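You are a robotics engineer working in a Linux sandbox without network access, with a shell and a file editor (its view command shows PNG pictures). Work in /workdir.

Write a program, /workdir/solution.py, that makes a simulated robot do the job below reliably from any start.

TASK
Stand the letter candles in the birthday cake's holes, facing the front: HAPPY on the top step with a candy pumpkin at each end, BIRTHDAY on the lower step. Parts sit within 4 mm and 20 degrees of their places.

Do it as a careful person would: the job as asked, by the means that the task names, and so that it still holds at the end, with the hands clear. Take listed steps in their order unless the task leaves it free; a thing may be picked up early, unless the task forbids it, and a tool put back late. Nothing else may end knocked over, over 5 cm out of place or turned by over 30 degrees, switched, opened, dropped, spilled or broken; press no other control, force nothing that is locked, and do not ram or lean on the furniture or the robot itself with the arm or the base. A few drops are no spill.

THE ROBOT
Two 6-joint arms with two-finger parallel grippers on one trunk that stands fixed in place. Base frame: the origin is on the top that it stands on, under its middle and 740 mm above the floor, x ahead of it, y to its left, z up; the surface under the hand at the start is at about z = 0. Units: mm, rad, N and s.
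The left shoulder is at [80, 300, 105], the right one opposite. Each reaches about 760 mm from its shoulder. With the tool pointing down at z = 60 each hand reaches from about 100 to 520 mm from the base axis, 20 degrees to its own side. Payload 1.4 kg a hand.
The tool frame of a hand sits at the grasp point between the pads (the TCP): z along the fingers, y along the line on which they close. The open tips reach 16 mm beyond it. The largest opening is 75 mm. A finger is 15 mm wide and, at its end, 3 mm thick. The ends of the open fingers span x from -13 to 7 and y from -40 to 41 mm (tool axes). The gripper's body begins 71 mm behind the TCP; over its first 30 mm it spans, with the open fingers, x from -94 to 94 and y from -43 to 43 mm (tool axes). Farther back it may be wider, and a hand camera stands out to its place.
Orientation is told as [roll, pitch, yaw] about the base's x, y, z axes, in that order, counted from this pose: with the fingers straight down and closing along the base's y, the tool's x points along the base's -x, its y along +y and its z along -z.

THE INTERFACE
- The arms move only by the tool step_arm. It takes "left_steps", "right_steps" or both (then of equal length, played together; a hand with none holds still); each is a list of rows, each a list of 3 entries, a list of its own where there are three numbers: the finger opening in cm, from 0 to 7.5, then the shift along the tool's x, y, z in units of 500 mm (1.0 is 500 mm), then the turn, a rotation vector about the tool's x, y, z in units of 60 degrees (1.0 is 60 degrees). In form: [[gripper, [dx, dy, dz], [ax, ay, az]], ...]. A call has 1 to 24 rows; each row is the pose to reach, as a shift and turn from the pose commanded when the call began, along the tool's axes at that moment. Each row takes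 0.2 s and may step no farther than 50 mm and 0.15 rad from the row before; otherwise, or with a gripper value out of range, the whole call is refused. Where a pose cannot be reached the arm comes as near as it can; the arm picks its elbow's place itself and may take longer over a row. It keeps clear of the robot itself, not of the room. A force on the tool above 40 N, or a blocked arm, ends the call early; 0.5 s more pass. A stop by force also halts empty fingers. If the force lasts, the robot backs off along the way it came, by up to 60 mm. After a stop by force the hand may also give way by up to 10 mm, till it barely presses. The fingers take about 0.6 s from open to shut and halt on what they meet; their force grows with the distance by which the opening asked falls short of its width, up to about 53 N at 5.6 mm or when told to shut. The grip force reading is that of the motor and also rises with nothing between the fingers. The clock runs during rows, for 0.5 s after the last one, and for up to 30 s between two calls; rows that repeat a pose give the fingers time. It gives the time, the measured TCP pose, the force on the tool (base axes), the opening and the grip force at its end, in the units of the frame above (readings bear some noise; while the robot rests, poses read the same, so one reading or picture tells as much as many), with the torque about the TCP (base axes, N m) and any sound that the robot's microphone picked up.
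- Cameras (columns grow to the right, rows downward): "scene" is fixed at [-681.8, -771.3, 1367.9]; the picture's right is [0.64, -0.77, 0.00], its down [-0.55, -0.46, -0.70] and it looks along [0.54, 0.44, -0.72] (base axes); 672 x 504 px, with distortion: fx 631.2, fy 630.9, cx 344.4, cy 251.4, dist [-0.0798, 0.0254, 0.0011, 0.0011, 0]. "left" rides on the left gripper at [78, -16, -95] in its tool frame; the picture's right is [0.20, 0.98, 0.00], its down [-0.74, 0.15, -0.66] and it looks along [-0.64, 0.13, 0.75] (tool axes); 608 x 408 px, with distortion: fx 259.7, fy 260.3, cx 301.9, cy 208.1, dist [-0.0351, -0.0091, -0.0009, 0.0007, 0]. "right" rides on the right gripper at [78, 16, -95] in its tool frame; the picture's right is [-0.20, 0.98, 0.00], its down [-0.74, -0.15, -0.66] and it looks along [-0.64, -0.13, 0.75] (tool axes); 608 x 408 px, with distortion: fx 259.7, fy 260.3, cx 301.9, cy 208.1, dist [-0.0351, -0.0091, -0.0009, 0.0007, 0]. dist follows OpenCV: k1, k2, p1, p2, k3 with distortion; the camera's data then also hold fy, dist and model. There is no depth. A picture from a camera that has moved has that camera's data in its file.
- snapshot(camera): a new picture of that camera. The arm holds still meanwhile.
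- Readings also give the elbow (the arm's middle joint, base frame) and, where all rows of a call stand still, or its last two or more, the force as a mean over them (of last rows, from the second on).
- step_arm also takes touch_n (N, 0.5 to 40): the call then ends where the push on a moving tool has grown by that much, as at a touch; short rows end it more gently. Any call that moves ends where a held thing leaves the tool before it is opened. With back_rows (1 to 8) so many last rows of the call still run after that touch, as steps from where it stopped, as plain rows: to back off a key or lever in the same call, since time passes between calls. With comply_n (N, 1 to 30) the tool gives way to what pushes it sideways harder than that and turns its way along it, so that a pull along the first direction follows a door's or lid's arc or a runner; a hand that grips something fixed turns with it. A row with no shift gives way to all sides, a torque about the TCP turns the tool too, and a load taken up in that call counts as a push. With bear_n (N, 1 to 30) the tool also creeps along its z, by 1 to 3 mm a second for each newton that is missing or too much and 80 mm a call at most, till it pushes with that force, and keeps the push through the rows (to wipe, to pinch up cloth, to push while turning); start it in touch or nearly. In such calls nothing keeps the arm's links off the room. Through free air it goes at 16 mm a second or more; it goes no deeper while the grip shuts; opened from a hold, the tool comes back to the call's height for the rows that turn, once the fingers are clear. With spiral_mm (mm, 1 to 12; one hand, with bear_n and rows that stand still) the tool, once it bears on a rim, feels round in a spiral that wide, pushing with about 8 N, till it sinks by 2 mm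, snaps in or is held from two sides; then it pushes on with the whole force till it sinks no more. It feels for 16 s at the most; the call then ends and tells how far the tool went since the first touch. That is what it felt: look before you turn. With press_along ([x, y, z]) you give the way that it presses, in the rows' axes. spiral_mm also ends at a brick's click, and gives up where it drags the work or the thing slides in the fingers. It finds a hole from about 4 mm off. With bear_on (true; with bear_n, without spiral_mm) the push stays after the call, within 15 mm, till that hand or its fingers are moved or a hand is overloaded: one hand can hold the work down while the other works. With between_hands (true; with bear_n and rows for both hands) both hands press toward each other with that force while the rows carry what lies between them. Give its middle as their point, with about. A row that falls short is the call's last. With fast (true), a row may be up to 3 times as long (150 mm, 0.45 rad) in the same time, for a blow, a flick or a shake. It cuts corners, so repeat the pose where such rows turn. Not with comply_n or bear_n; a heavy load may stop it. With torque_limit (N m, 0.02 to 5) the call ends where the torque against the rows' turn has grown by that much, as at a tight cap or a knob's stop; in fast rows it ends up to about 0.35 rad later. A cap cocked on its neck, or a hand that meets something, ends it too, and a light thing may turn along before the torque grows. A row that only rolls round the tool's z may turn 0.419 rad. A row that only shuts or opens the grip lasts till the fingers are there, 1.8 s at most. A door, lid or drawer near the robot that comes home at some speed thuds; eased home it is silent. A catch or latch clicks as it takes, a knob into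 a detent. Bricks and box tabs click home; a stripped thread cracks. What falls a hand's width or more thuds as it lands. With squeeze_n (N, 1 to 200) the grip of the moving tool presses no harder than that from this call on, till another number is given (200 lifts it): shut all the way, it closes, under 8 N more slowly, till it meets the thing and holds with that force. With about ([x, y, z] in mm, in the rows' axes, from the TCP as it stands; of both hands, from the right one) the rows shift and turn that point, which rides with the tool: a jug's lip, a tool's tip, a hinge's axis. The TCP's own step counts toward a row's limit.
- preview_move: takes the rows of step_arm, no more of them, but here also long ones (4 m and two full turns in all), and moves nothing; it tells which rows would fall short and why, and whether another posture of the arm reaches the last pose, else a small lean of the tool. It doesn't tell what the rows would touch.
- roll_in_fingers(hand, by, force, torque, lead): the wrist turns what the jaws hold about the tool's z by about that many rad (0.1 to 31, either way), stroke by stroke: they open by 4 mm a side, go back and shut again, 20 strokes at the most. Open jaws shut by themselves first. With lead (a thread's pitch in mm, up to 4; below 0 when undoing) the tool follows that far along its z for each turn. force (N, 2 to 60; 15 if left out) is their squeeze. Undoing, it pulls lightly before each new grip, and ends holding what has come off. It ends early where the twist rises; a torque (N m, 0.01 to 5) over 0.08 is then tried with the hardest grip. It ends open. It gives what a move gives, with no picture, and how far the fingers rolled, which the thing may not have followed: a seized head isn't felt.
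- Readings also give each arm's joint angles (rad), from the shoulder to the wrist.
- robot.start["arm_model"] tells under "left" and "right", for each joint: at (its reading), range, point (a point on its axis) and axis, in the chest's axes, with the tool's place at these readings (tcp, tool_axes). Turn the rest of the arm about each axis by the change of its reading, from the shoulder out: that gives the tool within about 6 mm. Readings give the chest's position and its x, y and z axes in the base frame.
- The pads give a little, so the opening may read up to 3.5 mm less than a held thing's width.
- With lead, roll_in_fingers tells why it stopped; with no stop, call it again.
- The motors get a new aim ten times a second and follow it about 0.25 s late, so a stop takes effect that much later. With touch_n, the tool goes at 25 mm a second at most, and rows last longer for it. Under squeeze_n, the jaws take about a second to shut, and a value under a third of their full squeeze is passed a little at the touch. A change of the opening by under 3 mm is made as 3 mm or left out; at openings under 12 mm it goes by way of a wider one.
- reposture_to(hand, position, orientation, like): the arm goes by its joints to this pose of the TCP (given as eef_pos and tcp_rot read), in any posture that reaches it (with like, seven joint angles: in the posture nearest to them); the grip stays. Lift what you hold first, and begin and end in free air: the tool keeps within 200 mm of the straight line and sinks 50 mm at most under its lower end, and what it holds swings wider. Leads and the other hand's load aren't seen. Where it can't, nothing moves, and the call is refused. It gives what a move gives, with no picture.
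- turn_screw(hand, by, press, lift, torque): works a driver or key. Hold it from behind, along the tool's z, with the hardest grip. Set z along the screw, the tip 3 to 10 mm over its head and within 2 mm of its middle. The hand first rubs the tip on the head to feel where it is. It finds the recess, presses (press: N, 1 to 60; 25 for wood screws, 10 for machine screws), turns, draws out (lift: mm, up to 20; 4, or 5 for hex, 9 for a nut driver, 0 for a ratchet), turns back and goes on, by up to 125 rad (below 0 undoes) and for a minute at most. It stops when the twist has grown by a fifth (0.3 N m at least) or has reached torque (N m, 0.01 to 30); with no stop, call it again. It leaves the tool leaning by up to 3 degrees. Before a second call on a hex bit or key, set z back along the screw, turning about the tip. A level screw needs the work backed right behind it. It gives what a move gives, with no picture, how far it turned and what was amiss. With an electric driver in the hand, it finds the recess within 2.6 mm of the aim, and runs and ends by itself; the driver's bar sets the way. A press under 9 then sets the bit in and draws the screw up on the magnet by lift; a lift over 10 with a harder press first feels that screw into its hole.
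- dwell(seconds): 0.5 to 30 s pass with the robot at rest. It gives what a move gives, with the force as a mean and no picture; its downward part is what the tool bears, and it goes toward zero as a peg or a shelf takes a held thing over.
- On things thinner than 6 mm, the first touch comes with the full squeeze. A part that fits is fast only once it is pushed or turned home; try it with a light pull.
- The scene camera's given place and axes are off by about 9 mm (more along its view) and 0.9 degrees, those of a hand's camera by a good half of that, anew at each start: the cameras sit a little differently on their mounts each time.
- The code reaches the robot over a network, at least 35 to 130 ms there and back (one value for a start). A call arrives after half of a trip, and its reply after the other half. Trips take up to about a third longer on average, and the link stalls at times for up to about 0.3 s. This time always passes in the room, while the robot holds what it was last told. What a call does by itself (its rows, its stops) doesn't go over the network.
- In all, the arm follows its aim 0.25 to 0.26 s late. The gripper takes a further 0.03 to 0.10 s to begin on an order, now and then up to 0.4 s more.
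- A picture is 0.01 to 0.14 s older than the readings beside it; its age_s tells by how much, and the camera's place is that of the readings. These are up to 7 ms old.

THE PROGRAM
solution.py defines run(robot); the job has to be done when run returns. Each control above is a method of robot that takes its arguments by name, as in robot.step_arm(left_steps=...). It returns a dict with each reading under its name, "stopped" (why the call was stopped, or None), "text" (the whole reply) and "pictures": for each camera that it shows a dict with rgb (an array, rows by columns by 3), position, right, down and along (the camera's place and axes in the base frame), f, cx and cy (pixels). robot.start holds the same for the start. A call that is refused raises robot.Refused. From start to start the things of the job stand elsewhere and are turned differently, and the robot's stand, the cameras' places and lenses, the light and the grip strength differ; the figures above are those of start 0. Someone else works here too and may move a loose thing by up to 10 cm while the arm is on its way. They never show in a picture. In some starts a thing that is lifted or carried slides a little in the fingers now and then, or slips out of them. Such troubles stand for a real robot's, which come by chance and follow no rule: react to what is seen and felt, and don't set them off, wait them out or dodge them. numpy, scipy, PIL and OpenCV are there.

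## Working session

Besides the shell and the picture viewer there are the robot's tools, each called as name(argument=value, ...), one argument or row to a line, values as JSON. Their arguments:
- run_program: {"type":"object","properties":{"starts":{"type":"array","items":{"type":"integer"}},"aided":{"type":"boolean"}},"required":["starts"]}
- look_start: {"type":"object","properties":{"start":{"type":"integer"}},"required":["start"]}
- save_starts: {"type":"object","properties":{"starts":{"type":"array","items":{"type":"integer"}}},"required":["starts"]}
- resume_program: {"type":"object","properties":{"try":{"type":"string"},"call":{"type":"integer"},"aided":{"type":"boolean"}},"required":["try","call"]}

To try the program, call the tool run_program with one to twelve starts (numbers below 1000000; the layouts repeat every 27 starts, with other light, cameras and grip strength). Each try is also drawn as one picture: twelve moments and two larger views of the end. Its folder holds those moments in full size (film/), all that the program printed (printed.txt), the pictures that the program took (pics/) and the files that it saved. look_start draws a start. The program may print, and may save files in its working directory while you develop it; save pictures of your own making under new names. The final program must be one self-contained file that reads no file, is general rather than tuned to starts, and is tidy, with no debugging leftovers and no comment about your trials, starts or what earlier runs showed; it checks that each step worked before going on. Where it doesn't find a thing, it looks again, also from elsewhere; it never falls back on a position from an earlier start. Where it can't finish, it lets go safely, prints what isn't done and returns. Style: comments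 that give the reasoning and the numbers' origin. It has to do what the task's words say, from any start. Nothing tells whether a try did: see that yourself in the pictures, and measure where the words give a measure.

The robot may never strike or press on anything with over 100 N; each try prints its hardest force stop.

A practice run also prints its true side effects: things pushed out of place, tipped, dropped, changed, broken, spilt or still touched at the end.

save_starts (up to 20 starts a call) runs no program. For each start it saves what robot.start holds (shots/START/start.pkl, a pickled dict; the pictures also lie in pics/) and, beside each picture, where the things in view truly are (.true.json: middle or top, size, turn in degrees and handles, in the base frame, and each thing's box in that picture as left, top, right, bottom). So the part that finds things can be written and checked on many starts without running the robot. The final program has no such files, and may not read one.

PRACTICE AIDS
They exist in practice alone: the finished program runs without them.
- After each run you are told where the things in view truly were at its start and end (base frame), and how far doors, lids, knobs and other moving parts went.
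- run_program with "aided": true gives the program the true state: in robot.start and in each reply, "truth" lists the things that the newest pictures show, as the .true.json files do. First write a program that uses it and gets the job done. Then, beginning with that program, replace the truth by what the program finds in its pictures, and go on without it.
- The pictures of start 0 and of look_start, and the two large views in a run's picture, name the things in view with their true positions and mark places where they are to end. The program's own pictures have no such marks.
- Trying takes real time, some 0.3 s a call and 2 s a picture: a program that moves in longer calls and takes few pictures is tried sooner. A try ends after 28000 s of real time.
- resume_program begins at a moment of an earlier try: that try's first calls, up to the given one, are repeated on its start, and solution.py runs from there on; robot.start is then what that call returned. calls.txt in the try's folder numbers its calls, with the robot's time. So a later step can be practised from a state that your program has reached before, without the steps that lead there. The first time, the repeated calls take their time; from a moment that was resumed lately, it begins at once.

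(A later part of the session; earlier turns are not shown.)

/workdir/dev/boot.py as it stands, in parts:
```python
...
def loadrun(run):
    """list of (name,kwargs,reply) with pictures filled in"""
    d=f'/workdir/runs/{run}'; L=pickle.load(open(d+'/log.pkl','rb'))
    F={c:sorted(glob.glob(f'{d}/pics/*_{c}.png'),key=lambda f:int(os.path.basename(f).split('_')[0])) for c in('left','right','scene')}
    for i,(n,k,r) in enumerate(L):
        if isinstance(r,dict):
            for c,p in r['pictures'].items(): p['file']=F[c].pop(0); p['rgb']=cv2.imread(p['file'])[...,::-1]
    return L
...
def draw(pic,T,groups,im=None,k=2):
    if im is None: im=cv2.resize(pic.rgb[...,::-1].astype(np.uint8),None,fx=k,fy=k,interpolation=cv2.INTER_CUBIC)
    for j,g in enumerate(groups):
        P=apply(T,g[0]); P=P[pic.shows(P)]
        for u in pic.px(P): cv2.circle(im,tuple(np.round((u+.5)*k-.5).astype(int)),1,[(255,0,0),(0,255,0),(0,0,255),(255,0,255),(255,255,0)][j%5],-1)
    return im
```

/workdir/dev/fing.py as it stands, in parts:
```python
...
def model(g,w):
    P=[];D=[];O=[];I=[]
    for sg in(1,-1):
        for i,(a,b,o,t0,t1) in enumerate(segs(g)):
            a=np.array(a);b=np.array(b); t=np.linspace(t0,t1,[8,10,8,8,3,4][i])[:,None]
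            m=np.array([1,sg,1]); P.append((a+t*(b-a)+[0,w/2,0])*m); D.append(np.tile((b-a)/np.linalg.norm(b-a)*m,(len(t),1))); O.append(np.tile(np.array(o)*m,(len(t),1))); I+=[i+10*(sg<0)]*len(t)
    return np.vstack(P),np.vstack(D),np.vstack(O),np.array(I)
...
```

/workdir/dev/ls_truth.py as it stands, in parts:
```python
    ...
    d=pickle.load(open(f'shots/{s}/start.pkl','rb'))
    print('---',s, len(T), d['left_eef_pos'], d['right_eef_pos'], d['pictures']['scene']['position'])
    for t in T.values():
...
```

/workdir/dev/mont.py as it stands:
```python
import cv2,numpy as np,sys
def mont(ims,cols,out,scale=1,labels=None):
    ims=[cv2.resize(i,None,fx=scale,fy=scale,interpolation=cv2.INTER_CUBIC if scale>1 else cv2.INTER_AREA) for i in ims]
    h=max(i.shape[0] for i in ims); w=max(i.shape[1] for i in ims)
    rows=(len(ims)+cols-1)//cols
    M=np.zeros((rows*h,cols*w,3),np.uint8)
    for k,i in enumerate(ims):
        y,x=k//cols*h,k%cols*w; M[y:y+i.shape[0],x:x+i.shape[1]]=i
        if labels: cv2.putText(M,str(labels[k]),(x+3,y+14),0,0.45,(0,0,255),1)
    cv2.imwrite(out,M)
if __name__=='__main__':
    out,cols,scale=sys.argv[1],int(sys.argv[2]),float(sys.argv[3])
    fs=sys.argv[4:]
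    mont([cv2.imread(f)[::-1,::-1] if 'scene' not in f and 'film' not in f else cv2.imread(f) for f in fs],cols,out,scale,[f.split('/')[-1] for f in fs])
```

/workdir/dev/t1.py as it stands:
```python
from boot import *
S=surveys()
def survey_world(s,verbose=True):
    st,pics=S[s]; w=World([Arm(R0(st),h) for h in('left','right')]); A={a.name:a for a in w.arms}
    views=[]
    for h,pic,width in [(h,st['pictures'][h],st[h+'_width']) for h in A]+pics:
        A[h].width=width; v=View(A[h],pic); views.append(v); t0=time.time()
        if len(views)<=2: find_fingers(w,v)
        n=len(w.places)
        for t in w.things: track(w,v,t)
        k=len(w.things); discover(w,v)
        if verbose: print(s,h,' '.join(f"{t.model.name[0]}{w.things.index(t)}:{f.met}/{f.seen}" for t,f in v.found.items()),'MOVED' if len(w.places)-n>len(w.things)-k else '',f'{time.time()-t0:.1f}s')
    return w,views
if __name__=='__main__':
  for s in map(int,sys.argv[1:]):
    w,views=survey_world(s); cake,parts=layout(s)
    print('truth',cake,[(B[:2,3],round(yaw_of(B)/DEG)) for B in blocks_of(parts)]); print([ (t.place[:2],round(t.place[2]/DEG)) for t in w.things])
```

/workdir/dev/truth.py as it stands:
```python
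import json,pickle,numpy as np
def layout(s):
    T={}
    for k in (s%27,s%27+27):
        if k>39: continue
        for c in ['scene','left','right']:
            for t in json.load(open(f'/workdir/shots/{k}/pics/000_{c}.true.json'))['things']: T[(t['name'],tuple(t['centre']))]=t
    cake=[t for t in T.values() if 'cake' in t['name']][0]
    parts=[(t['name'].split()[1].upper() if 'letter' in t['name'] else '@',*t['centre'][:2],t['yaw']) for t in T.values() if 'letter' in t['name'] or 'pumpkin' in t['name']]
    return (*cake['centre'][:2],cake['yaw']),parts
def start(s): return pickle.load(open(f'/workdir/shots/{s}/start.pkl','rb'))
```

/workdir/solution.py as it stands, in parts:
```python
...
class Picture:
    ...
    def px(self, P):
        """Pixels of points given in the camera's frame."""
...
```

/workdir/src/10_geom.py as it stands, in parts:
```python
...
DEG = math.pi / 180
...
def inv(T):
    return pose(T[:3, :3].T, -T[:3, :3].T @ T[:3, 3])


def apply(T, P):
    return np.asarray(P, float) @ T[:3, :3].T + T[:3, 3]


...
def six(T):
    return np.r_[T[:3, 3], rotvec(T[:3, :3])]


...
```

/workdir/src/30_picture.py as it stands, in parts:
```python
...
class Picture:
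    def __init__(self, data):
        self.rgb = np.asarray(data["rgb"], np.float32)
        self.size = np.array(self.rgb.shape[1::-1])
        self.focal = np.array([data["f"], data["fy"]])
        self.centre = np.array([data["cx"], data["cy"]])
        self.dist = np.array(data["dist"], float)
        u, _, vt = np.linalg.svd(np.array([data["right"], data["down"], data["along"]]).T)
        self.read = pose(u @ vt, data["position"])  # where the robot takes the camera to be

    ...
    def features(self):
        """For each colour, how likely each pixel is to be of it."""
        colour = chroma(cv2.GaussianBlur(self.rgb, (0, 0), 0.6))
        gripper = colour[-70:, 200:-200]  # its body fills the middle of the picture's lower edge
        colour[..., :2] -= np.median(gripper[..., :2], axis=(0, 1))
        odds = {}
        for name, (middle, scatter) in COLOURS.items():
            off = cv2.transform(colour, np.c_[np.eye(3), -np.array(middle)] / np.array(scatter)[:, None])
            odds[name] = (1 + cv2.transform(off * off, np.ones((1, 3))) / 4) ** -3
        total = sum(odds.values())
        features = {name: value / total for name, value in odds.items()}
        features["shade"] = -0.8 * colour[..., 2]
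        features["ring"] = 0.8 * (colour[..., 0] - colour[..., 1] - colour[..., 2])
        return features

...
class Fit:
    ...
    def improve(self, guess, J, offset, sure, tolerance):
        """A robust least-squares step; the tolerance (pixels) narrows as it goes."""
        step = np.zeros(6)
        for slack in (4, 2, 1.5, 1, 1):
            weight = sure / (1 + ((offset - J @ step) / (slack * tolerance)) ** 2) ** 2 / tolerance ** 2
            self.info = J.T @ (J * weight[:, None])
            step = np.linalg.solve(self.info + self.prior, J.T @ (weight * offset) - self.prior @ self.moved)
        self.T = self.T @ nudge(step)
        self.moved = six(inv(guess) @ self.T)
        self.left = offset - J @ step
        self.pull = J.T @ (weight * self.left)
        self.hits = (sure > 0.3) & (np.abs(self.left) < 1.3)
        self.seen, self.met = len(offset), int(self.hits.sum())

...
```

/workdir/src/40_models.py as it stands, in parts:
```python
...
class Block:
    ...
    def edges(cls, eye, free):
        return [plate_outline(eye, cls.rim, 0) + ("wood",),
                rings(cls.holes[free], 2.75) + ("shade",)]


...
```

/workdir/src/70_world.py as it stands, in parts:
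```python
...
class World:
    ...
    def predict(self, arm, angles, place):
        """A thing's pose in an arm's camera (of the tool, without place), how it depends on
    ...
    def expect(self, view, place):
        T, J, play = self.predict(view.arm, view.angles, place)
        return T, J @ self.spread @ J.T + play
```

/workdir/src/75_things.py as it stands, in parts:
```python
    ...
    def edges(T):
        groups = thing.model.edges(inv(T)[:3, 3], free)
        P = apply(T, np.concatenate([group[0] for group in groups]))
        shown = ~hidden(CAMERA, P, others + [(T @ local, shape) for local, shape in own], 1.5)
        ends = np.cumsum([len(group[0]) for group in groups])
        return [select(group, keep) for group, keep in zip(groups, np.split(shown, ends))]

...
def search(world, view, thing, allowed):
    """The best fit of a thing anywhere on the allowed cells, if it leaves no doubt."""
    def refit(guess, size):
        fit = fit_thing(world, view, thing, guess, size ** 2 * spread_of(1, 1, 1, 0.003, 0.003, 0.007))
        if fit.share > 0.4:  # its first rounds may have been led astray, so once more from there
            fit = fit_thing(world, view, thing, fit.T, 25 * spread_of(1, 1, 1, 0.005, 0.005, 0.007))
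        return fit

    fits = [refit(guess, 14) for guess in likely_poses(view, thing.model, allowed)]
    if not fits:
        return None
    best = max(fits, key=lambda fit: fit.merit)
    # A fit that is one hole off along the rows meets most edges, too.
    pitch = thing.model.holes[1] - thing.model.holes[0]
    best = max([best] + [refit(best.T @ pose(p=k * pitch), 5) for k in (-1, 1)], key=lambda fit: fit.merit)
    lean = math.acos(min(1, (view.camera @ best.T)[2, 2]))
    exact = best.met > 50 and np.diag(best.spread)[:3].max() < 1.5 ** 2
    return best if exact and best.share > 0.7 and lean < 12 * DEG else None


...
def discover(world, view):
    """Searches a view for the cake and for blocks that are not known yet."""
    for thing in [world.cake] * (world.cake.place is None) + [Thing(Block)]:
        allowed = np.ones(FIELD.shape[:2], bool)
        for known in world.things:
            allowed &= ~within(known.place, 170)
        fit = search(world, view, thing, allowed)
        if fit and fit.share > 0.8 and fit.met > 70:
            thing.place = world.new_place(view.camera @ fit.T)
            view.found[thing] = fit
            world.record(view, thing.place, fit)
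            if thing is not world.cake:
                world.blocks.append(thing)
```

```bash
cd /workdir; python - <<'E'
p='/workdir/src/75_things.py'; s=open(p).read()
s=s.replace("if fit and fit.share > 0.8 and fit.met > 70:","if fit:").replace("best.share > 0.7 and lean","best.share > 0.78 and lean")
open(p,'w').write(s)
E
cd dev; (OMP_NUM_THREADS=1 python t1.py 55 56 58 61 > /tmp/a.txt & OMP_NUM_THREADS=1 python t1.py 63 65 3 15 > /tmp/b.txt; wait); cat /tmp/a.txt /tmp/b.txt
```

```text
55 left b0:56/56  1.3s
55 right b1:56/56  1.1s
55 left b1:88/88 c0:129/132  1.6s
55 left c0:72/74 b1:63/70  0.4s
55 left c0:149/172  0.4s
55 left c0:173/213  0.7s
55 left c0:179/193  0.6s
55 right b2:84/84  1.9s
55 right b2:65/67  1.4s
55 right c0:153/185 b2:64/64  1.5s
55 right c0:193/226 b2:53/53  0.5s
55 right c0:175/196 b1:73/78 b2:50/54  0.6s
truth (380.0, 25.0, -86.0) [(array([370.74, 370.93]), -77), (array([ 395.19, -307.62]), -84)]
[(array([377.74,  28.46]), -86), (array([365.85, 373.62]), 103), (array([ 397.88, -304.06]), 97)]
56 left   1.3s
56 right   1.4s
56 left   1.2s
56 left c0:148/160 b1:90/93  1.6s
56 left c0:161/178  0.5s
56 left c0:129/142  0.4s
56 left c0:132/134  0.3s
56 right   0.3s
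56 right c0:154/184 b2:95/99  1.5s
56 right c0:163/175 b1:63/65  0.4s
56 right c0:147/149 b1:63/68  0.5s
56 right c0:152/155 b1:63/72  0.6s
truth (222.0, 26.0, -93.0) [(array([275.35, 376.99]), -93), (array([ 266.74, -282.57]), -88)]
[(array([230.98,  32.66]), -91), (array([271.9 , 387.25]), 89), (array([ 285.79, -274.  ]), 94)]
58 left b0:51/51  1.5s
58 right   1.3s
58 left b0:88/88  1.6s
58 left b1:64/69 c0:69/69  1.2s
58 left c0:200/204  0.3s
58 left c0:177/183  0.4s
58 left c0:138/159 b2:59/60  0.3s
58 right b2:87/87  0.7s
58 right c0:64/64 b2:64/64  0.4s
58 right c0:190/192 b2:55/55  0.5s
58 right c0:188/201 b2:60/60  0.5s
58 right c0:162/185 b1:56/56 b2:55/60  0.5s
truth (327.0, 21.0, 90.0) [(array([378.77, 364.25]), -73), (array([ 386.46, -306.89]), -98)]
[(array([322.81,  22.29]), 90), (array([375.46, 366.39]), 106), (array([ 382.05, -307.17]), 82)]
61 left b0:61/61  1.5s
61 right b1:62/62  1.2s
61 left b1:84/84 c0:67/68  1.8s
61 left c0:77/77 b1:56/64  0.4s
61 left c0:161/162 b1:61/61  0.3s
61 left c0:196/200 b1:56/56  0.3s
61 left c0:142/143 b1:60/60  0.7s
61 right b2:88/88  1.6s
61 right c0:78/78 b2:68/71  1.5s
61 right c0:124/124  0.5s
61 right c0:139/148 b1:75/77  0.6s
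61 right c0:114/126 b1:72/75  0.6s
truth (343.0, -14.0, 179.0) [(array([400.73, 312.02]), -90), (array([ 355.42, -339.56]), -109)]
[(array([325.73, -15.46]), 179), (array([383.74, 310.02]), 90), (array([ 338.82, -342.09]), 71)]
63 left b0:68/70  1.2s
63 right b1:54/54  1.3s
63 left b0:75/81  1.5s
63 left b1:68/68 c0:176/176 MOVED 1.9s
63 left c0:193/200  0.6s
63 left c0:183/189  0.8s
63 left c0:199/215 b2:65/77 MOVED 0.8s
63 right b2:67/67 MOVED 0.9s
63 right b2:54/56  0.3s
63 right c0:173/194 b2:81/81  1.5s
63 right c0:218/235 b2:71/71  0.5s
63 right c0:210/230 b1:58/58 b2:59/73  0.5s
truth (338.0, 119.0, -92.0) [(array([360.51, 473.95]), -96), (array([ 356.43, -206.08]), -76)]
[(array([350.57, 103.39]), -94), (array([386.18, 459.17]), 81), (array([ 358.12, -221.41]), 103)]
65 left b0:75/75  1.6s
65 right b1:60/60  1.5s
65 left b0:82/82  1.9s
65 left b1:72/73 c0:106/106  1.5s
65 left c0:165/165  0.4s
65 left c0:146/150  0.6s
65 left c0:98/98  0.8s
65 right b2:82/82  1.2s
65 right c0:114/116 b2:57/62  1.5s
65 right c0:209/214 b2:62/62  0.5s
65 right c0:211/212 b1:47/56 b2:69/69  0.6s
65 right c0:152/153 b1:73/76 b2:63/64  0.6s
truth (278.0, 11.0, -18.0) [(array([390.2 , 368.34]), -98), (array([ 404.49, -293.01]), -88)]
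[(array([272.73,   6.85]), -19), (array([391.03, 362.94]), 80), (array([ 394.11, -299.12]), 91)]
3 left   1.3s
3 right b0:68/68  1.2s
3 left   1.2s
3 left   1.2s
3 left   1.1s
3 left   1.3s
3 left   1.2s
3 left   1.1s
3 left   1.0s
3 left   0.9s
3 left   1.0s
3 left   1.2s
3 left   1.1s
3 left   1.6s
3 left b1:63/64  1.3s
3 left c0:93/115  1.4s
3 right   1.5s
3 right   1.4s
3 right   1.3s
3 right   1.2s
3 right   0.4s
3 right   0.6s
3 right   0.4s
3 right   1.2s
3 right   1.4s
3 right   1.4s
3 right b1:53/71  1.1s
3 right   1.4s
3 left c0:117/117 b1:66/71  0.6s
3 left c0:74/74 b1:72/81  0.3s
3 left c0:99/99 b1:72/72  0.4s
3 left c0:97/98  0.4s
3 left c0:60/60  0.4s
3 left c0:84/84 b1:53/53  0.5s
3 left c0:131/141  0.5s
3 left c0:112/112  0.3s
3 right c0:165/168  0.6s
3 right c0:103/103  0.5s
3 right c0:138/138  0.3s
3 right c0:130/130  0.4s
3 right c0:83/83  0.5s
3 right c0:145/145 b1:64/64  0.4s
3 right c0:191/200  0.4s
3 right c0:162/169  0.4s
truth (333.0, 19.0, -23.0) [(array([377.15, 341.89]), -86), (array([ 369.05, -301.99]), -70)]
[(array([346.91,   9.83]), -24), (array([ 372.6 , -313.22]), 109), (array([399.43, 339.76]), 93)]
15 left b0:53/53  1.2s
15 right b1:52/52  1.0s
15 left c0:186/193  1.6s
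15 left c0:167/175  0.4s
15 left c0:150/151  0.4s
15 left c0:76/76 b2:60/61  0.8s
15 left b2:90/95  0.3s
15 left c0:178/185  0.3s
15 left c0:193/207  0.4s
15 left c0:145/147 b2:98/101  0.4s
15 left c0:163/164 b2:65/67  0.4s
15 left c0:81/81  0.4s
15 left c0:150/154  0.4s
15 left c0:100/100  0.4s
15 left c0:161/163  0.4s
15 left c0:145/145 b2:77/78  0.4s
15 left c0:73/73 b2:94/99  0.5s
15 left c0:134/137  0.4s
15 left c0:107/107  0.8s
15 left c0:72/72 b2:77/86  0.6s
15 left c0:141/143  0.6s
15 left c0:179/187  0.5s
15 left c0:90/91 b2:96/97  0.6s
15 left c0:74/74 b2:56/70 MOVED 0.4s
15 left c0:150/151  0.4s
15 left c0:160/169  0.5s
15 left c0:156/159  0.5s
15 left c0:80/80  0.5s
15 right c0:90/90  0.5s
15 right c0:145/152  0.4s
15 right c0:59/61  0.7s
15 right c0:141/142 b1:50/53  0.7s
15 right c0:68/68  0.5s
15 right c0:96/96  0.8s
15 right c0:121/123  0.3s
15 right   0.6s
15 right c0:97/97  1.0s
15 right c0:94/94 b2:100/101  0.5s
15 right c0:72/72  0.6s
15 right c0:91/91  0.5s
15 right c0:116/116 b2:71/77  0.6s
15 right c0:50/50  0.7s
15 right c0:59/64  0.8s
15 right   0.5s
15 right c0:132/132  0.8s
15 right c0:134/134  0.4s
15 right c0:107/107  0.8s
15 right   0.4s
15 right c0:104/104 b2:55/76  0.7s
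15 right c0:114/114  1.1s
15 right c0:143/147  0.4s
15 right c0:115/115  1.0s
15 right c0:79/79 b1:44/58  0.8s
15 right c0:85/85  0.8s
truth (281.0, 8.0, -180.0) [(array([316.23, 336.5 ]), -91), (array([ 329.78, -312.96]), -70)]
[(array([279.35,  10.74]), -179), (array([310.35, 342.71]), 90), (array([ 331.97, -310.18]), 111)]
```

```bash
cd /workdir; python dev/mont.py view/a.png 3 0.8 runs/009_start63/pics/*_left.png runs/009_start63/pics/*_right.png; ls runs/009_start63/film; cat runs/009_start63/printed.txt | head -20
```

```text
00_0s.png
01_5s.png
02_5s.png
03_11s.png
04_11s.png
05_18s.png
06_18s.png
07_26s.png
08_26s.png
09_31s.png
10_31s.png
11_34s.png
calls 27 real 42 cpu 1
                                                                                                                                                                                                                                                                                                                                                                                                                                                                                                                                                                                                                                                                                                                                                                                                                                                                                                                                                                                                                                                                                                                                                                                                                                                                                                                                                                                                                                                                                                                                                                                                                                                                                                                                                                           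                                                                                                                                                                                                                                                                                                                                                                                                                                                                                                                                                                                                                                                                                                                                                                                                                                                                                                                             
```

View /workdir/view/a.png

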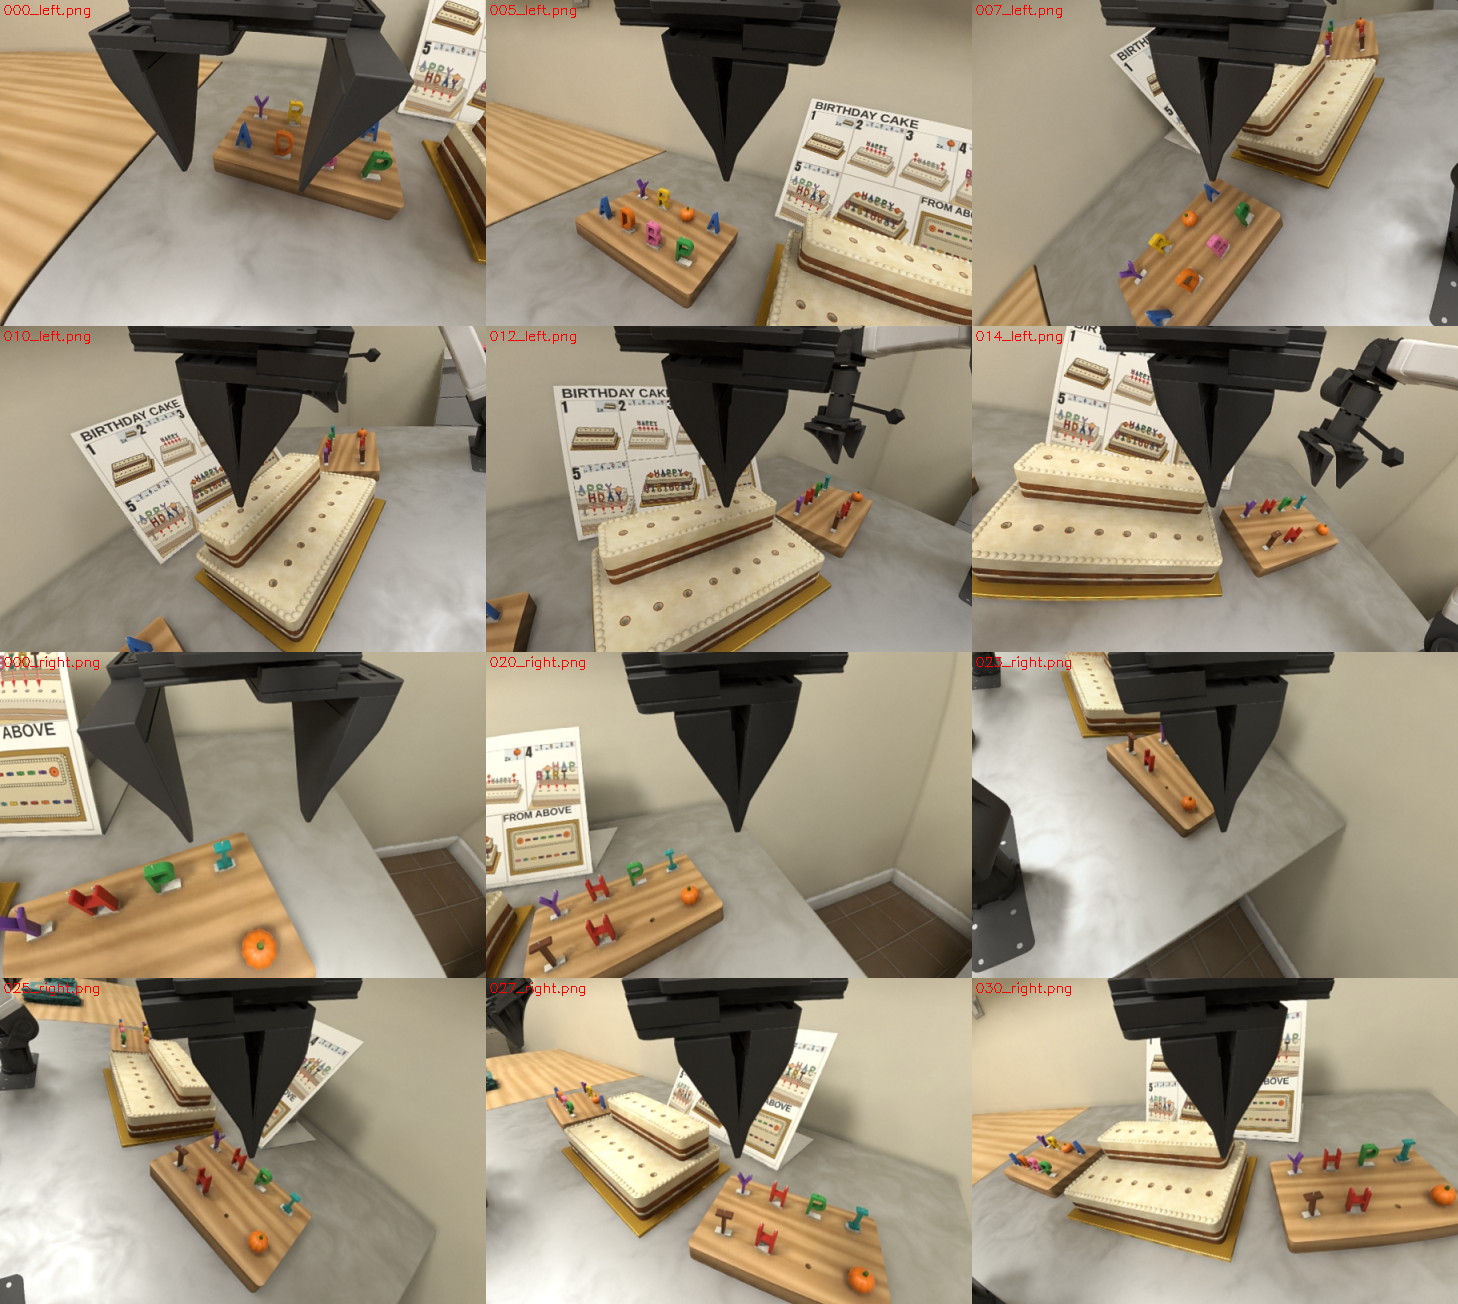

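```bash
cd /workdir/dev; cat > t3.py <<'E'
from t1 import *
import boot
_s=surprise
def sp(world,view,thing,fit):
    T,spread=world.expect(view,thing.place); off=six(inv(T)@fit.T); c=_s(world,view,thing,fit)
    print('   ',thing.model.name,'chi %.1f'%c,off[:3],off[3:]/DEG,'sd',np.sqrt(np.diag(spread+fit.spread))*[1,1,1,57,57,57]); return 0
boot.surprise=sp
for s in map(int,sys.argv[1:]):
    w,views=survey_world(s)
    for a in w.arms: print(a.errors[:6]/DEG,a.errors[6:9],a.errors[9:]/DEG)
    for arm,angles,where,seen in w.sightings:
        T,J,play=w.predict(arm,angles,where); off=six(inv(T)@seen.T); print(arm.name,(angles/DEG).round(),off[:3],off[3:]/DEG,'%.1f'%(off@np.linalg.solve(play+seen.spread,off)))
E
OMP_NUM_THREADS=1 python t3.py 63
```

```text
63 left b0:68/70  1.5s
63 right b1:54/54  1.5s
    block chi 26.6 [15.13 -6.48 -7.49] [-1.2   0.31  0.12] sd [7.89 7.14 6.56 0.83 0.99 0.44]
63 left b0:75/81  1.4s
    block chi 113.5 [-10.29   2.83   6.42] [ 1.38 -0.21  0.14] sd [1.99 2.05 1.96 0.5  0.52 0.35]
63 left b1:68/68 c0:179/179  1.8s
    cake chi 23.6 [5.32 2.68 3.07] [ 0.15  0.22 -0.03] sd [2.28 2.25 1.5  0.3  0.22 0.29]
63 left c0:194/201  0.5s
    cake chi 9.3 [4.49 1.91 2.48] [ 0.26 -0.32 -0.04] sd [1.85 1.93 1.41 0.3  0.25 0.26]
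63 left c0:184/190  0.6s
    cake chi 11.3 [ 4.07 -0.59  1.37] [-0.25 -0.13 -0.13] sd [1.88 1.77 1.42 0.3  0.29 0.25]
    block chi 4.3 [-9.97  2.72  1.94] [ 0.45 -0.02  2.42] sd [15.29 25.29  2.49  0.42  0.32  3.82]
63 left c0:201/217 b2:76/80  0.6s
    block chi 3.9 [ 0.06 -0.6  -0.05] [ 0.61 -0.1   0.31] sd [2.61 4.36 8.7  1.59 0.56 0.76]
63 right b2:67/67  0.7s
    block chi 6.8 [-3.76 -1.57 -1.51] [-0.1   0.53  0.23] sd [2.34 2.05 1.88 0.5  0.45 0.37]
63 right b2:54/56  0.3s
    cake chi 13.3 [2.49 1.14 4.48] [ 0.03  0.43 -0.37] sd [2.41 2.78 2.17 0.34 0.27 0.37]
    block chi 3.8 [ 1.8  -0.85  0.65] [-0.12 -0.2  -0.24] sd [1.78 1.71 1.51 0.34 0.26 0.26]
63 right c0:171/193 b2:81/81  0.3s
    cake chi 15.9 [-2.22 -0.28  4.31] [-0.27  0.69 -0.06] sd [1.9  2.18 2.01 0.27 0.25 0.26]
    block chi 7.5 [ 2.98 -0.25 -0.23] [-0.   -0.19 -0.33] sd [1.71 1.64 1.27 0.3  0.27 0.26]
63 right c0:218/235 b2:71/71  0.4s
    cake chi 12.7 [-1.99 -1.3   3.33] [-0.31  0.61 -0.16] sd [1.82 1.96 1.93 0.26 0.27 0.24]
    block chi 1.9 [1.07 0.2  2.54] [-0.01 -0.31 -0.13] sd [2.54 3.05 3.29 0.29 0.28 0.32]
    block chi 6.3 [-0.96  1.   -1.28] [ 0.06 -0.26 -0.42] sd [1.79 1.64 1.23 0.3  0.29 0.26]
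63 right c0:210/230 b1:59/59 b2:54/72  0.4s
[-1.22 -0.74 -1.59 -4.38 -2.82  0.85] [-2.78 -2.14 -3.47] [ 0.3   0.6  -0.01  1.19  0.8   1.78]
[-0.85 -0.36 -0.98  0.91 -2.6   2.44] [ 2.55 -5.3  -2.98] [-0.48  0.48  0.09  0.34  0.67  0.31]
left [ 49.   4.  85. -88.   0. -48.] [ 0.32 -0.1   0.1 ] [-0.41  0.09 -0.37] 8.0
left [ 49.   4.  85. -88.   0. -48.] [-4.19 -0.31 -2.66] [ 0.3  -0.62  0.09] 28.7
right [  0.  25.  59. -84.   0.  -1.] [-0.48  0.07 -0.15] [ 0.21 -0.41  0.12] 8.9
right [  0.  25.  59. -84.   0.  -1.] [0.84 2.46 0.04] [ 0.99  0.95 -0.18] 11.6
left [  9. -29.  90. -85.  -0.  -0.] [ 5.58 -0.14 -7.53] [-1.05  0.35  0.34] 112.6
left [ 20. -23.  90. -85.   4. -86.] [-5.37  1.78  0.19] [ 0.07 -0.6   0.42] 39.8
left [ 20. -23.  90. -85.   4. -86.] [-2.61 -0.39 -0.45] [-0.12  0.22  0.06] 6.4
left [-18. -20.  86. -84.   4. -48.] [-1.3   1.68  1.38] [0.31 0.07 0.01] 4.3
left [-37. -13.  80. -85.   1.  -8.] [0.97 1.7  1.65] [ 0.35 -0.23  0.03] 2.6
left [-53.  -4.  73. -87.  -2.  29.] [ 1.73 -0.49  1.13] [-0.04 -0.07 -0.02] 4.4
left [-53.  -4.  73. -87.  -2.  29.] [-1.01  2.43  1.78] [ 0.38 -0.04 -0.25] 4.2
right [-10. -29.  91. -85.   0.   0.] [-0.43  2.7  -2.19] [0.94 0.34 0.08] 15.9
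right [-21. -23.  90. -86.  -4.  86.] [-0.12  1.38 -2.38] [0.66 0.14 0.38] 8.5
right [ 17. -21.  87. -85.  -4.  49.] [ 1.07 -0.46  0.56] [-0.06 -0.15  0.05] 2.9
right [ 17. -21.  87. -85.  -4.  49.] [0.04 0.02 0.49] [ 0.1   0.18 -0.13] 1.6
right [ 37. -14.  81. -86.  -1.   9.] [-0.55  0.18  2.11] [-0.11  0.18 -0.01] 4.5
right [ 37. -14.  81. -86.  -1.   9.] [ 1.28 -0.38  0.16] [ 0.04  0.11 -0.27] 5.0
right [ 53.  -4.  74. -88.   1. -30.] [-1.07 -0.43  2.38] [-0.16  0.31 -0.15] 6.4
right [ 53.  -4.  74. -88.   1. -30.] [0.77 0.03 1.49] [-0.04 -0.18 -0.07] 0.9
right [ 53.  -4.  74. -88.   1. -30.] [-0.63  0.78 -0.95] [ 0.05 -0.19 -0.37] 5.0
```

```bash
cd /workdir/dev; cat > t4.py <<'E'
from t1 import *
import boot
boot.surprise=lambda *a:0
L=loadrun('009_start63')
for n,k,r in L[:8]:
    print(n,{a:(len(b) if isinstance(b,list) else b) for a,b in k.items()},r.get('left_eef_pos'),r.get('left_tcp_rot'),r.get('stopped'),r.get('time_s'),[(c,p['position'],p['age_s']) for c,p in r['pictures'].items()])
w,views=survey_world(63,False); ims=[]
for v in views[:1]+views[2:4]:
    for t,f in v.found.items():
        if t.model is Block:
            im=draw(v,f.T,Block.edges(inv(f.T)[:3,3],list(range(8))),k=3); uv=v.px(apply(f.T,Block.rim[0]))*3; a=np.maximum(uv.min(0)-30,0).astype(int); b=(uv.max(0)+60).astype(int)
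            ims.append(im[a[1]:b[1],a[0]:b[0]][::-1,::-1]); print(f.left.round(1))
mont(ims,3,'/workdir/view/a.png',0.8)
E
OMP_NUM_THREADS=1 python t4.py
```

```text
start {} [203.9, 515.1, 134.5] [-0.007, 0.013, 0.008] None 0.0 [('scene', array([-357. , 1264.5, 1285.8]), 0.078), ('right', array([ 321.8, -280.8,  225.1]), 0.086), ('left', array([126.7, 498.6, 230. ]), 0.099)]
reposture_to {'hand': 'left', 'position': 3, 'orientation': 3} [203.8, 515.1, 134.5] [-0.007, 0.013, 0.008] None 1.3 []
step_arm {'left_steps': 5} [195.5, 505.9, 193.2] [0.185, -0.148, 0.002] None 2.9 []
step_arm {'left_steps': 8} [230.6, 328.3, 221.4] [0.0, -0.428, 0.164] None 5.1 []
snapshot {'camera': 'left'} None None None None [('left', array([124.4, 294. , 275.2]), 0.11)]
step_arm {'left_steps': 15} [247.3, 429.1, 219.2] [0.318, 0.043, -1.121] None 8.8 []
snapshot {'camera': 'left'} None None None None [('left', array([174.2, 476. , 307.4]), 0.1)]
step_arm {'left_steps': 7} [269.5, 279.3, 221.1] [0.29, -0.169, -1.166] None 10.8 []
[ 0.  -0.  -0.   0.   0.1  0.1  0.   0.  -0.  -0.1  0.1  0.1  0.1  0.   0.   0.   0.  -0.  -0.1 -0.1 -0.   0.  -0.  -0.  -0.   0.   0.1  0.1  0.1 -0.1 -0.2 -0.1 -0.  -0.1  0.   0.1 -0.1 -0.  -0.1
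 -0.1 -0.   0.2 -0.2  0.2 -0.  -0.1  0.1  0.1 -0.  -0.3  0.   0.   0.   0.2 -0.1 -0.1 -0.1  0.   0.1 -0.1  0.1  0.   0.   0.   0.1 -0.1 -0.  -0.1  0.1  0.1]
[-0.9 -0.  -0.1  0.   0.1  0.   0.1  0.1 -0.  -0.   0.1  0.   0.  -0.   0.1  0.1  0.  -0.  -0.   0.1  0.1  0.1  0.1 -0.   0.1  0.  -0.   0.   0.  -0.  -0.1 -0.1 -0.   3.5  1.5  0.1 -0.5 -0.5 -0.4
 -0.4 -0.3 -0.2 -0.2 -0.1 -0.1 -0.1 -0.  -0.1  0.   0.1  0.1  0.1  0.2  1.4  0.   0.1  0.1 -0.5  0.6  0.7  0.6  0.5  1.   1.   4.3  1.1  0.9  1.  -1.1 -1.2 -1.8 -1.1 -1.1 -1.  -1.  -0.9 -0.4 -0.3
 -0.2 -0.3  0. ]
[-0.   0.   0.   0.1  0.   0.   0.   0.  -0.   0.1  0.   0.1 -0.  -0.   0.  -0.  -0.  -0.  -0.  -0.1 -0.1 -0.1 -0.1  0.  -0.1  0.1 -0.2 -0.  -0.   0.  -0.1 -0.1  0.   0.  -0.   0.1 -0.   0.3 -0.
  0.1  0.1  0.  -0.3 -0.3  0.2  0.  -0.  -0.   0.1 -0.2 -0.   0.1  0.2 -0.  -0.  -0.1  0.   0.1 -0.  -0.1  0.1 -0.1 -0.   0.1  0.2 -0.2  0.   0.1]
```

View /workdir/view/a.png

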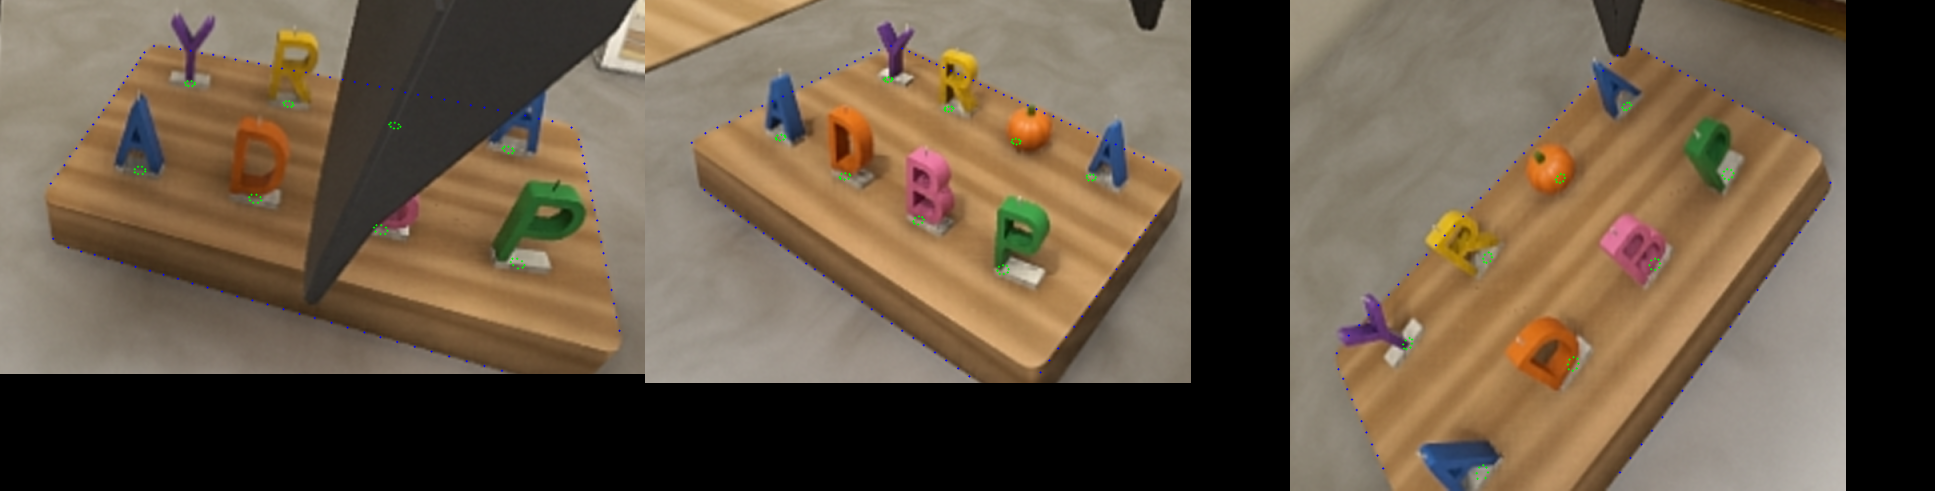

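```bash
cd /workdir; python - <<'E'
p='/workdir/src/30_picture.py'; s=open(p).read()
s=s.replace("""        features["shade"] =""","""        features["timber"] = features["wood"] + features["brown"] + features["stripe"]  # wood, lit or shaded
        features["shade"] =""")
s=s.replace("(np.abs(self.left) < 1.3)","(np.abs(self.left) < 0.8)")
open(p,'w').write(s)
p='/workdir/src/40_models.py'; s=open(p).read()
s=s.replace('cls.rim, 0) + ("wood",)','cls.rim, 0) + ("timber",)')
open(p,'w').write(s)
E
cd dev; cat > t5.py <<'E'
from t1 import *
import boot
for s in map(int,sys.argv[1:]):
    w,views=survey_world(s,False); o=''
    for arm,angles,where,seen in w.sightings:
        T,J,play=w.predict(arm,angles,where); off=six(inv(T)@seen.T)
        k='f' if where is None else 'c' if where is w.cake.place else 'b'
        o+=f" {k}{seen.met}/{seen.seen}({np.sqrt(np.mean(seen.left[seen.hits]**2)):.2f},x{off@np.linalg.solve(play+seen.spread,off):.0f})"
    print(s,'places',len(w.places),o)
E
(OMP_NUM_THREADS=1 python t5.py 55 56 58 61 > /tmp/a.txt & OMP_NUM_THREADS=1 python t5.py 63 65 15 > /tmp/b.txt; wait); cat /tmp/a.txt /tmp/b.txt
```

```text
55 places 3  f82/82(0.11,x1) b56/56(0.12,x4) f81/82(0.14,x11) b56/56(0.12,x5) b88/88(0.15,x5) c129/132(0.19,x6) c72/74(0.17,x3) b58/70(0.11,x2) c149/172(0.17,x3) c172/213(0.22,x4) c178/193(0.22,x6) b84/84(0.17,x11) b64/67(0.27,x7) c153/185(0.17,x9) b63/64(0.19,x3) c192/226(0.23,x2) b53/53(0.14,x1) c168/196(0.24,x2) b76/78(0.26,x4) b52/54(0.14,x4)
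56 places 3  f70/82(0.19,x14) f81/82(0.11,x16) c146/160(0.21,x9) b90/93(0.25,x8) c158/178(0.26,x0) c128/142(0.23,x4) c132/134(0.24,x4) c146/184(0.22,x5) b96/99(0.18,x2) c162/175(0.24,x1) b63/65(0.17,x3) c147/149(0.19,x4) b62/68(0.43,x8) c152/155(0.21,x3) b71/72(0.16,x1)
58 places 3  f81/82(0.12,x11) b51/51(0.11,x7) f80/82(0.15,x15) b88/88(0.12,x12) b65/69(0.12,x3) c69/69(0.10,x10) c200/204(0.19,x2) c176/183(0.23,x4) c136/159(0.20,x6) b56/60(0.21,x4) b86/87(0.17,x3) c63/64(0.13,x9) b64/64(0.12,x5) c190/192(0.19,x4) b54/55(0.14,x3) c186/201(0.21,x1) b60/60(0.13,x4) c159/185(0.20,x3) b56/56(0.23,x2) b53/60(0.19,x6)
61 places 3  f77/82(0.14,x7) b60/61(0.12,x8) f82/82(0.11,x10) b62/62(0.10,x4) b84/84(0.14,x9) c67/68(0.20,x9) c77/77(0.16,x8) b54/64(0.12,x4) c161/162(0.15,x1) b61/61(0.11,x2) c195/200(0.17,x6) b56/56(0.14,x4) c140/143(0.23,x11) b60/60(0.18,x2) b75/77(0.14,x5) c94/95(0.18,x4) b88/88(0.18,x5) c78/78(0.18,x4) b69/71(0.22,x4) c124/124(0.15,x2) c136/147(0.19,x5) b73/77(0.20,x3) c108/126(0.27,x2) b73/75(0.21,x4)
63 places 3  f75/82(0.14,x4) b70/70(0.09,x8) f82/82(0.14,x10) b54/54(0.11,x11) b83/83(0.15,x4) b68/68(0.11,x4) c176/176(0.14,x2) c195/201(0.18,x2) c180/189(0.16,x3) c204/216(0.20,x2) b79/80(0.16,x4) b67/67(0.21,x15) b56/56(0.13,x9) c171/193(0.20,x3) b80/81(0.17,x1) c218/235(0.18,x4) b71/71(0.17,x3) c208/230(0.21,x5) b58/58(0.19,x4) b62/73(0.15,x4)
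65 places 3  f80/82(0.13,x9) b75/75(0.17,x2) f82/82(0.12,x8) b60/60(0.13,x4) b80/82(0.14,x8) b72/73(0.14,x2) c106/106(0.15,x6) c165/165(0.20,x1) c145/150(0.19,x4) c98/98(0.18,x6) b82/82(0.13,x9) c114/116(0.18,x11) b55/62(0.10,x7) c209/214(0.23,x1) b62/62(0.17,x2) c211/212(0.22,x2) b48/56(0.17,x3) b69/69(0.14,x1) c150/153(0.18,x4) b75/76(0.18,x2) b63/64(0.16,x1)
15 places 5  f82/82(0.12,x3) b53/53(0.17,x11) f81/82(0.13,x3) b52/52(0.13,x13) c186/193(0.20,x2) c166/175(0.21,x2) c150/151(0.18,x6) c76/76(0.19,x2) b60/61(0.18,x1) b89/95(0.19,x1) c178/185(0.20,x3) c190/207(0.21,x1) c145/147(0.15,x3) b92/101(0.26,x2) c163/164(0.19,x6) b60/67(0.30,x5) c81/81(0.17,x2) c149/154(0.19,x1) c100/100(0.13,x2) c161/163(0.16,x7) c145/145(0.18,x1) b77/78(0.18,x3) c73/73(0.18,x3) b91/99(0.20,x2) c133/137(0.15,x3) c107/107(0.18,x3) b58/58(0.20,x3) c72/72(0.13,x2) b75/86(0.24,x1) c141/143(0.22,x2) c178/187(0.18,x1) c90/91(0.13,x1) b96/97(0.16,x1) c74/74(0.12,x5) b61/71(0.20,x75) c150/151(0.21,x2) c157/169(0.18,x3) c156/159(0.21,x3) c80/80(0.18,x1) c90/90(0.15,x2) c142/152(0.15,x3) c59/61(0.12,x2) c141/142(0.19,x4) b52/53(0.15,x4) c68/68(0.18,x1) c96/96(0.22,x4) b49/57(0.10,x2) c119/123(0.15,x1) c97/97(0.19,x3) b56/57(0.14,x1) c94/94(0.15,x2) b100/101(0.14,x6) c72/72(0.14,x2) b50/50(0.22,x2) c91/91(0.16,x2) c116/116(0.25,x3) b77/78(0.16,x1) c50/50(0.19,x1) c59/64(0.13,x5) b69/73(0.15,x2) c132/132(0.18,x1) b74/77(0.10,x1) c134/134(0.23,x5) c107/107(0.16,x2) b51/52(0.13,x1) c104/104(0.27,x5) b75/76(0.15,x3) c114/114(0.18,x4) b59/62(0.10,x3) c139/146(0.18,x6) c115/115(0.17,x3) b51/52(0.17,x1) c79/79(0.18,x3) b55/58(0.13,x3) c85/85(0.17,x3) b68/78(0.17,x2)
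```

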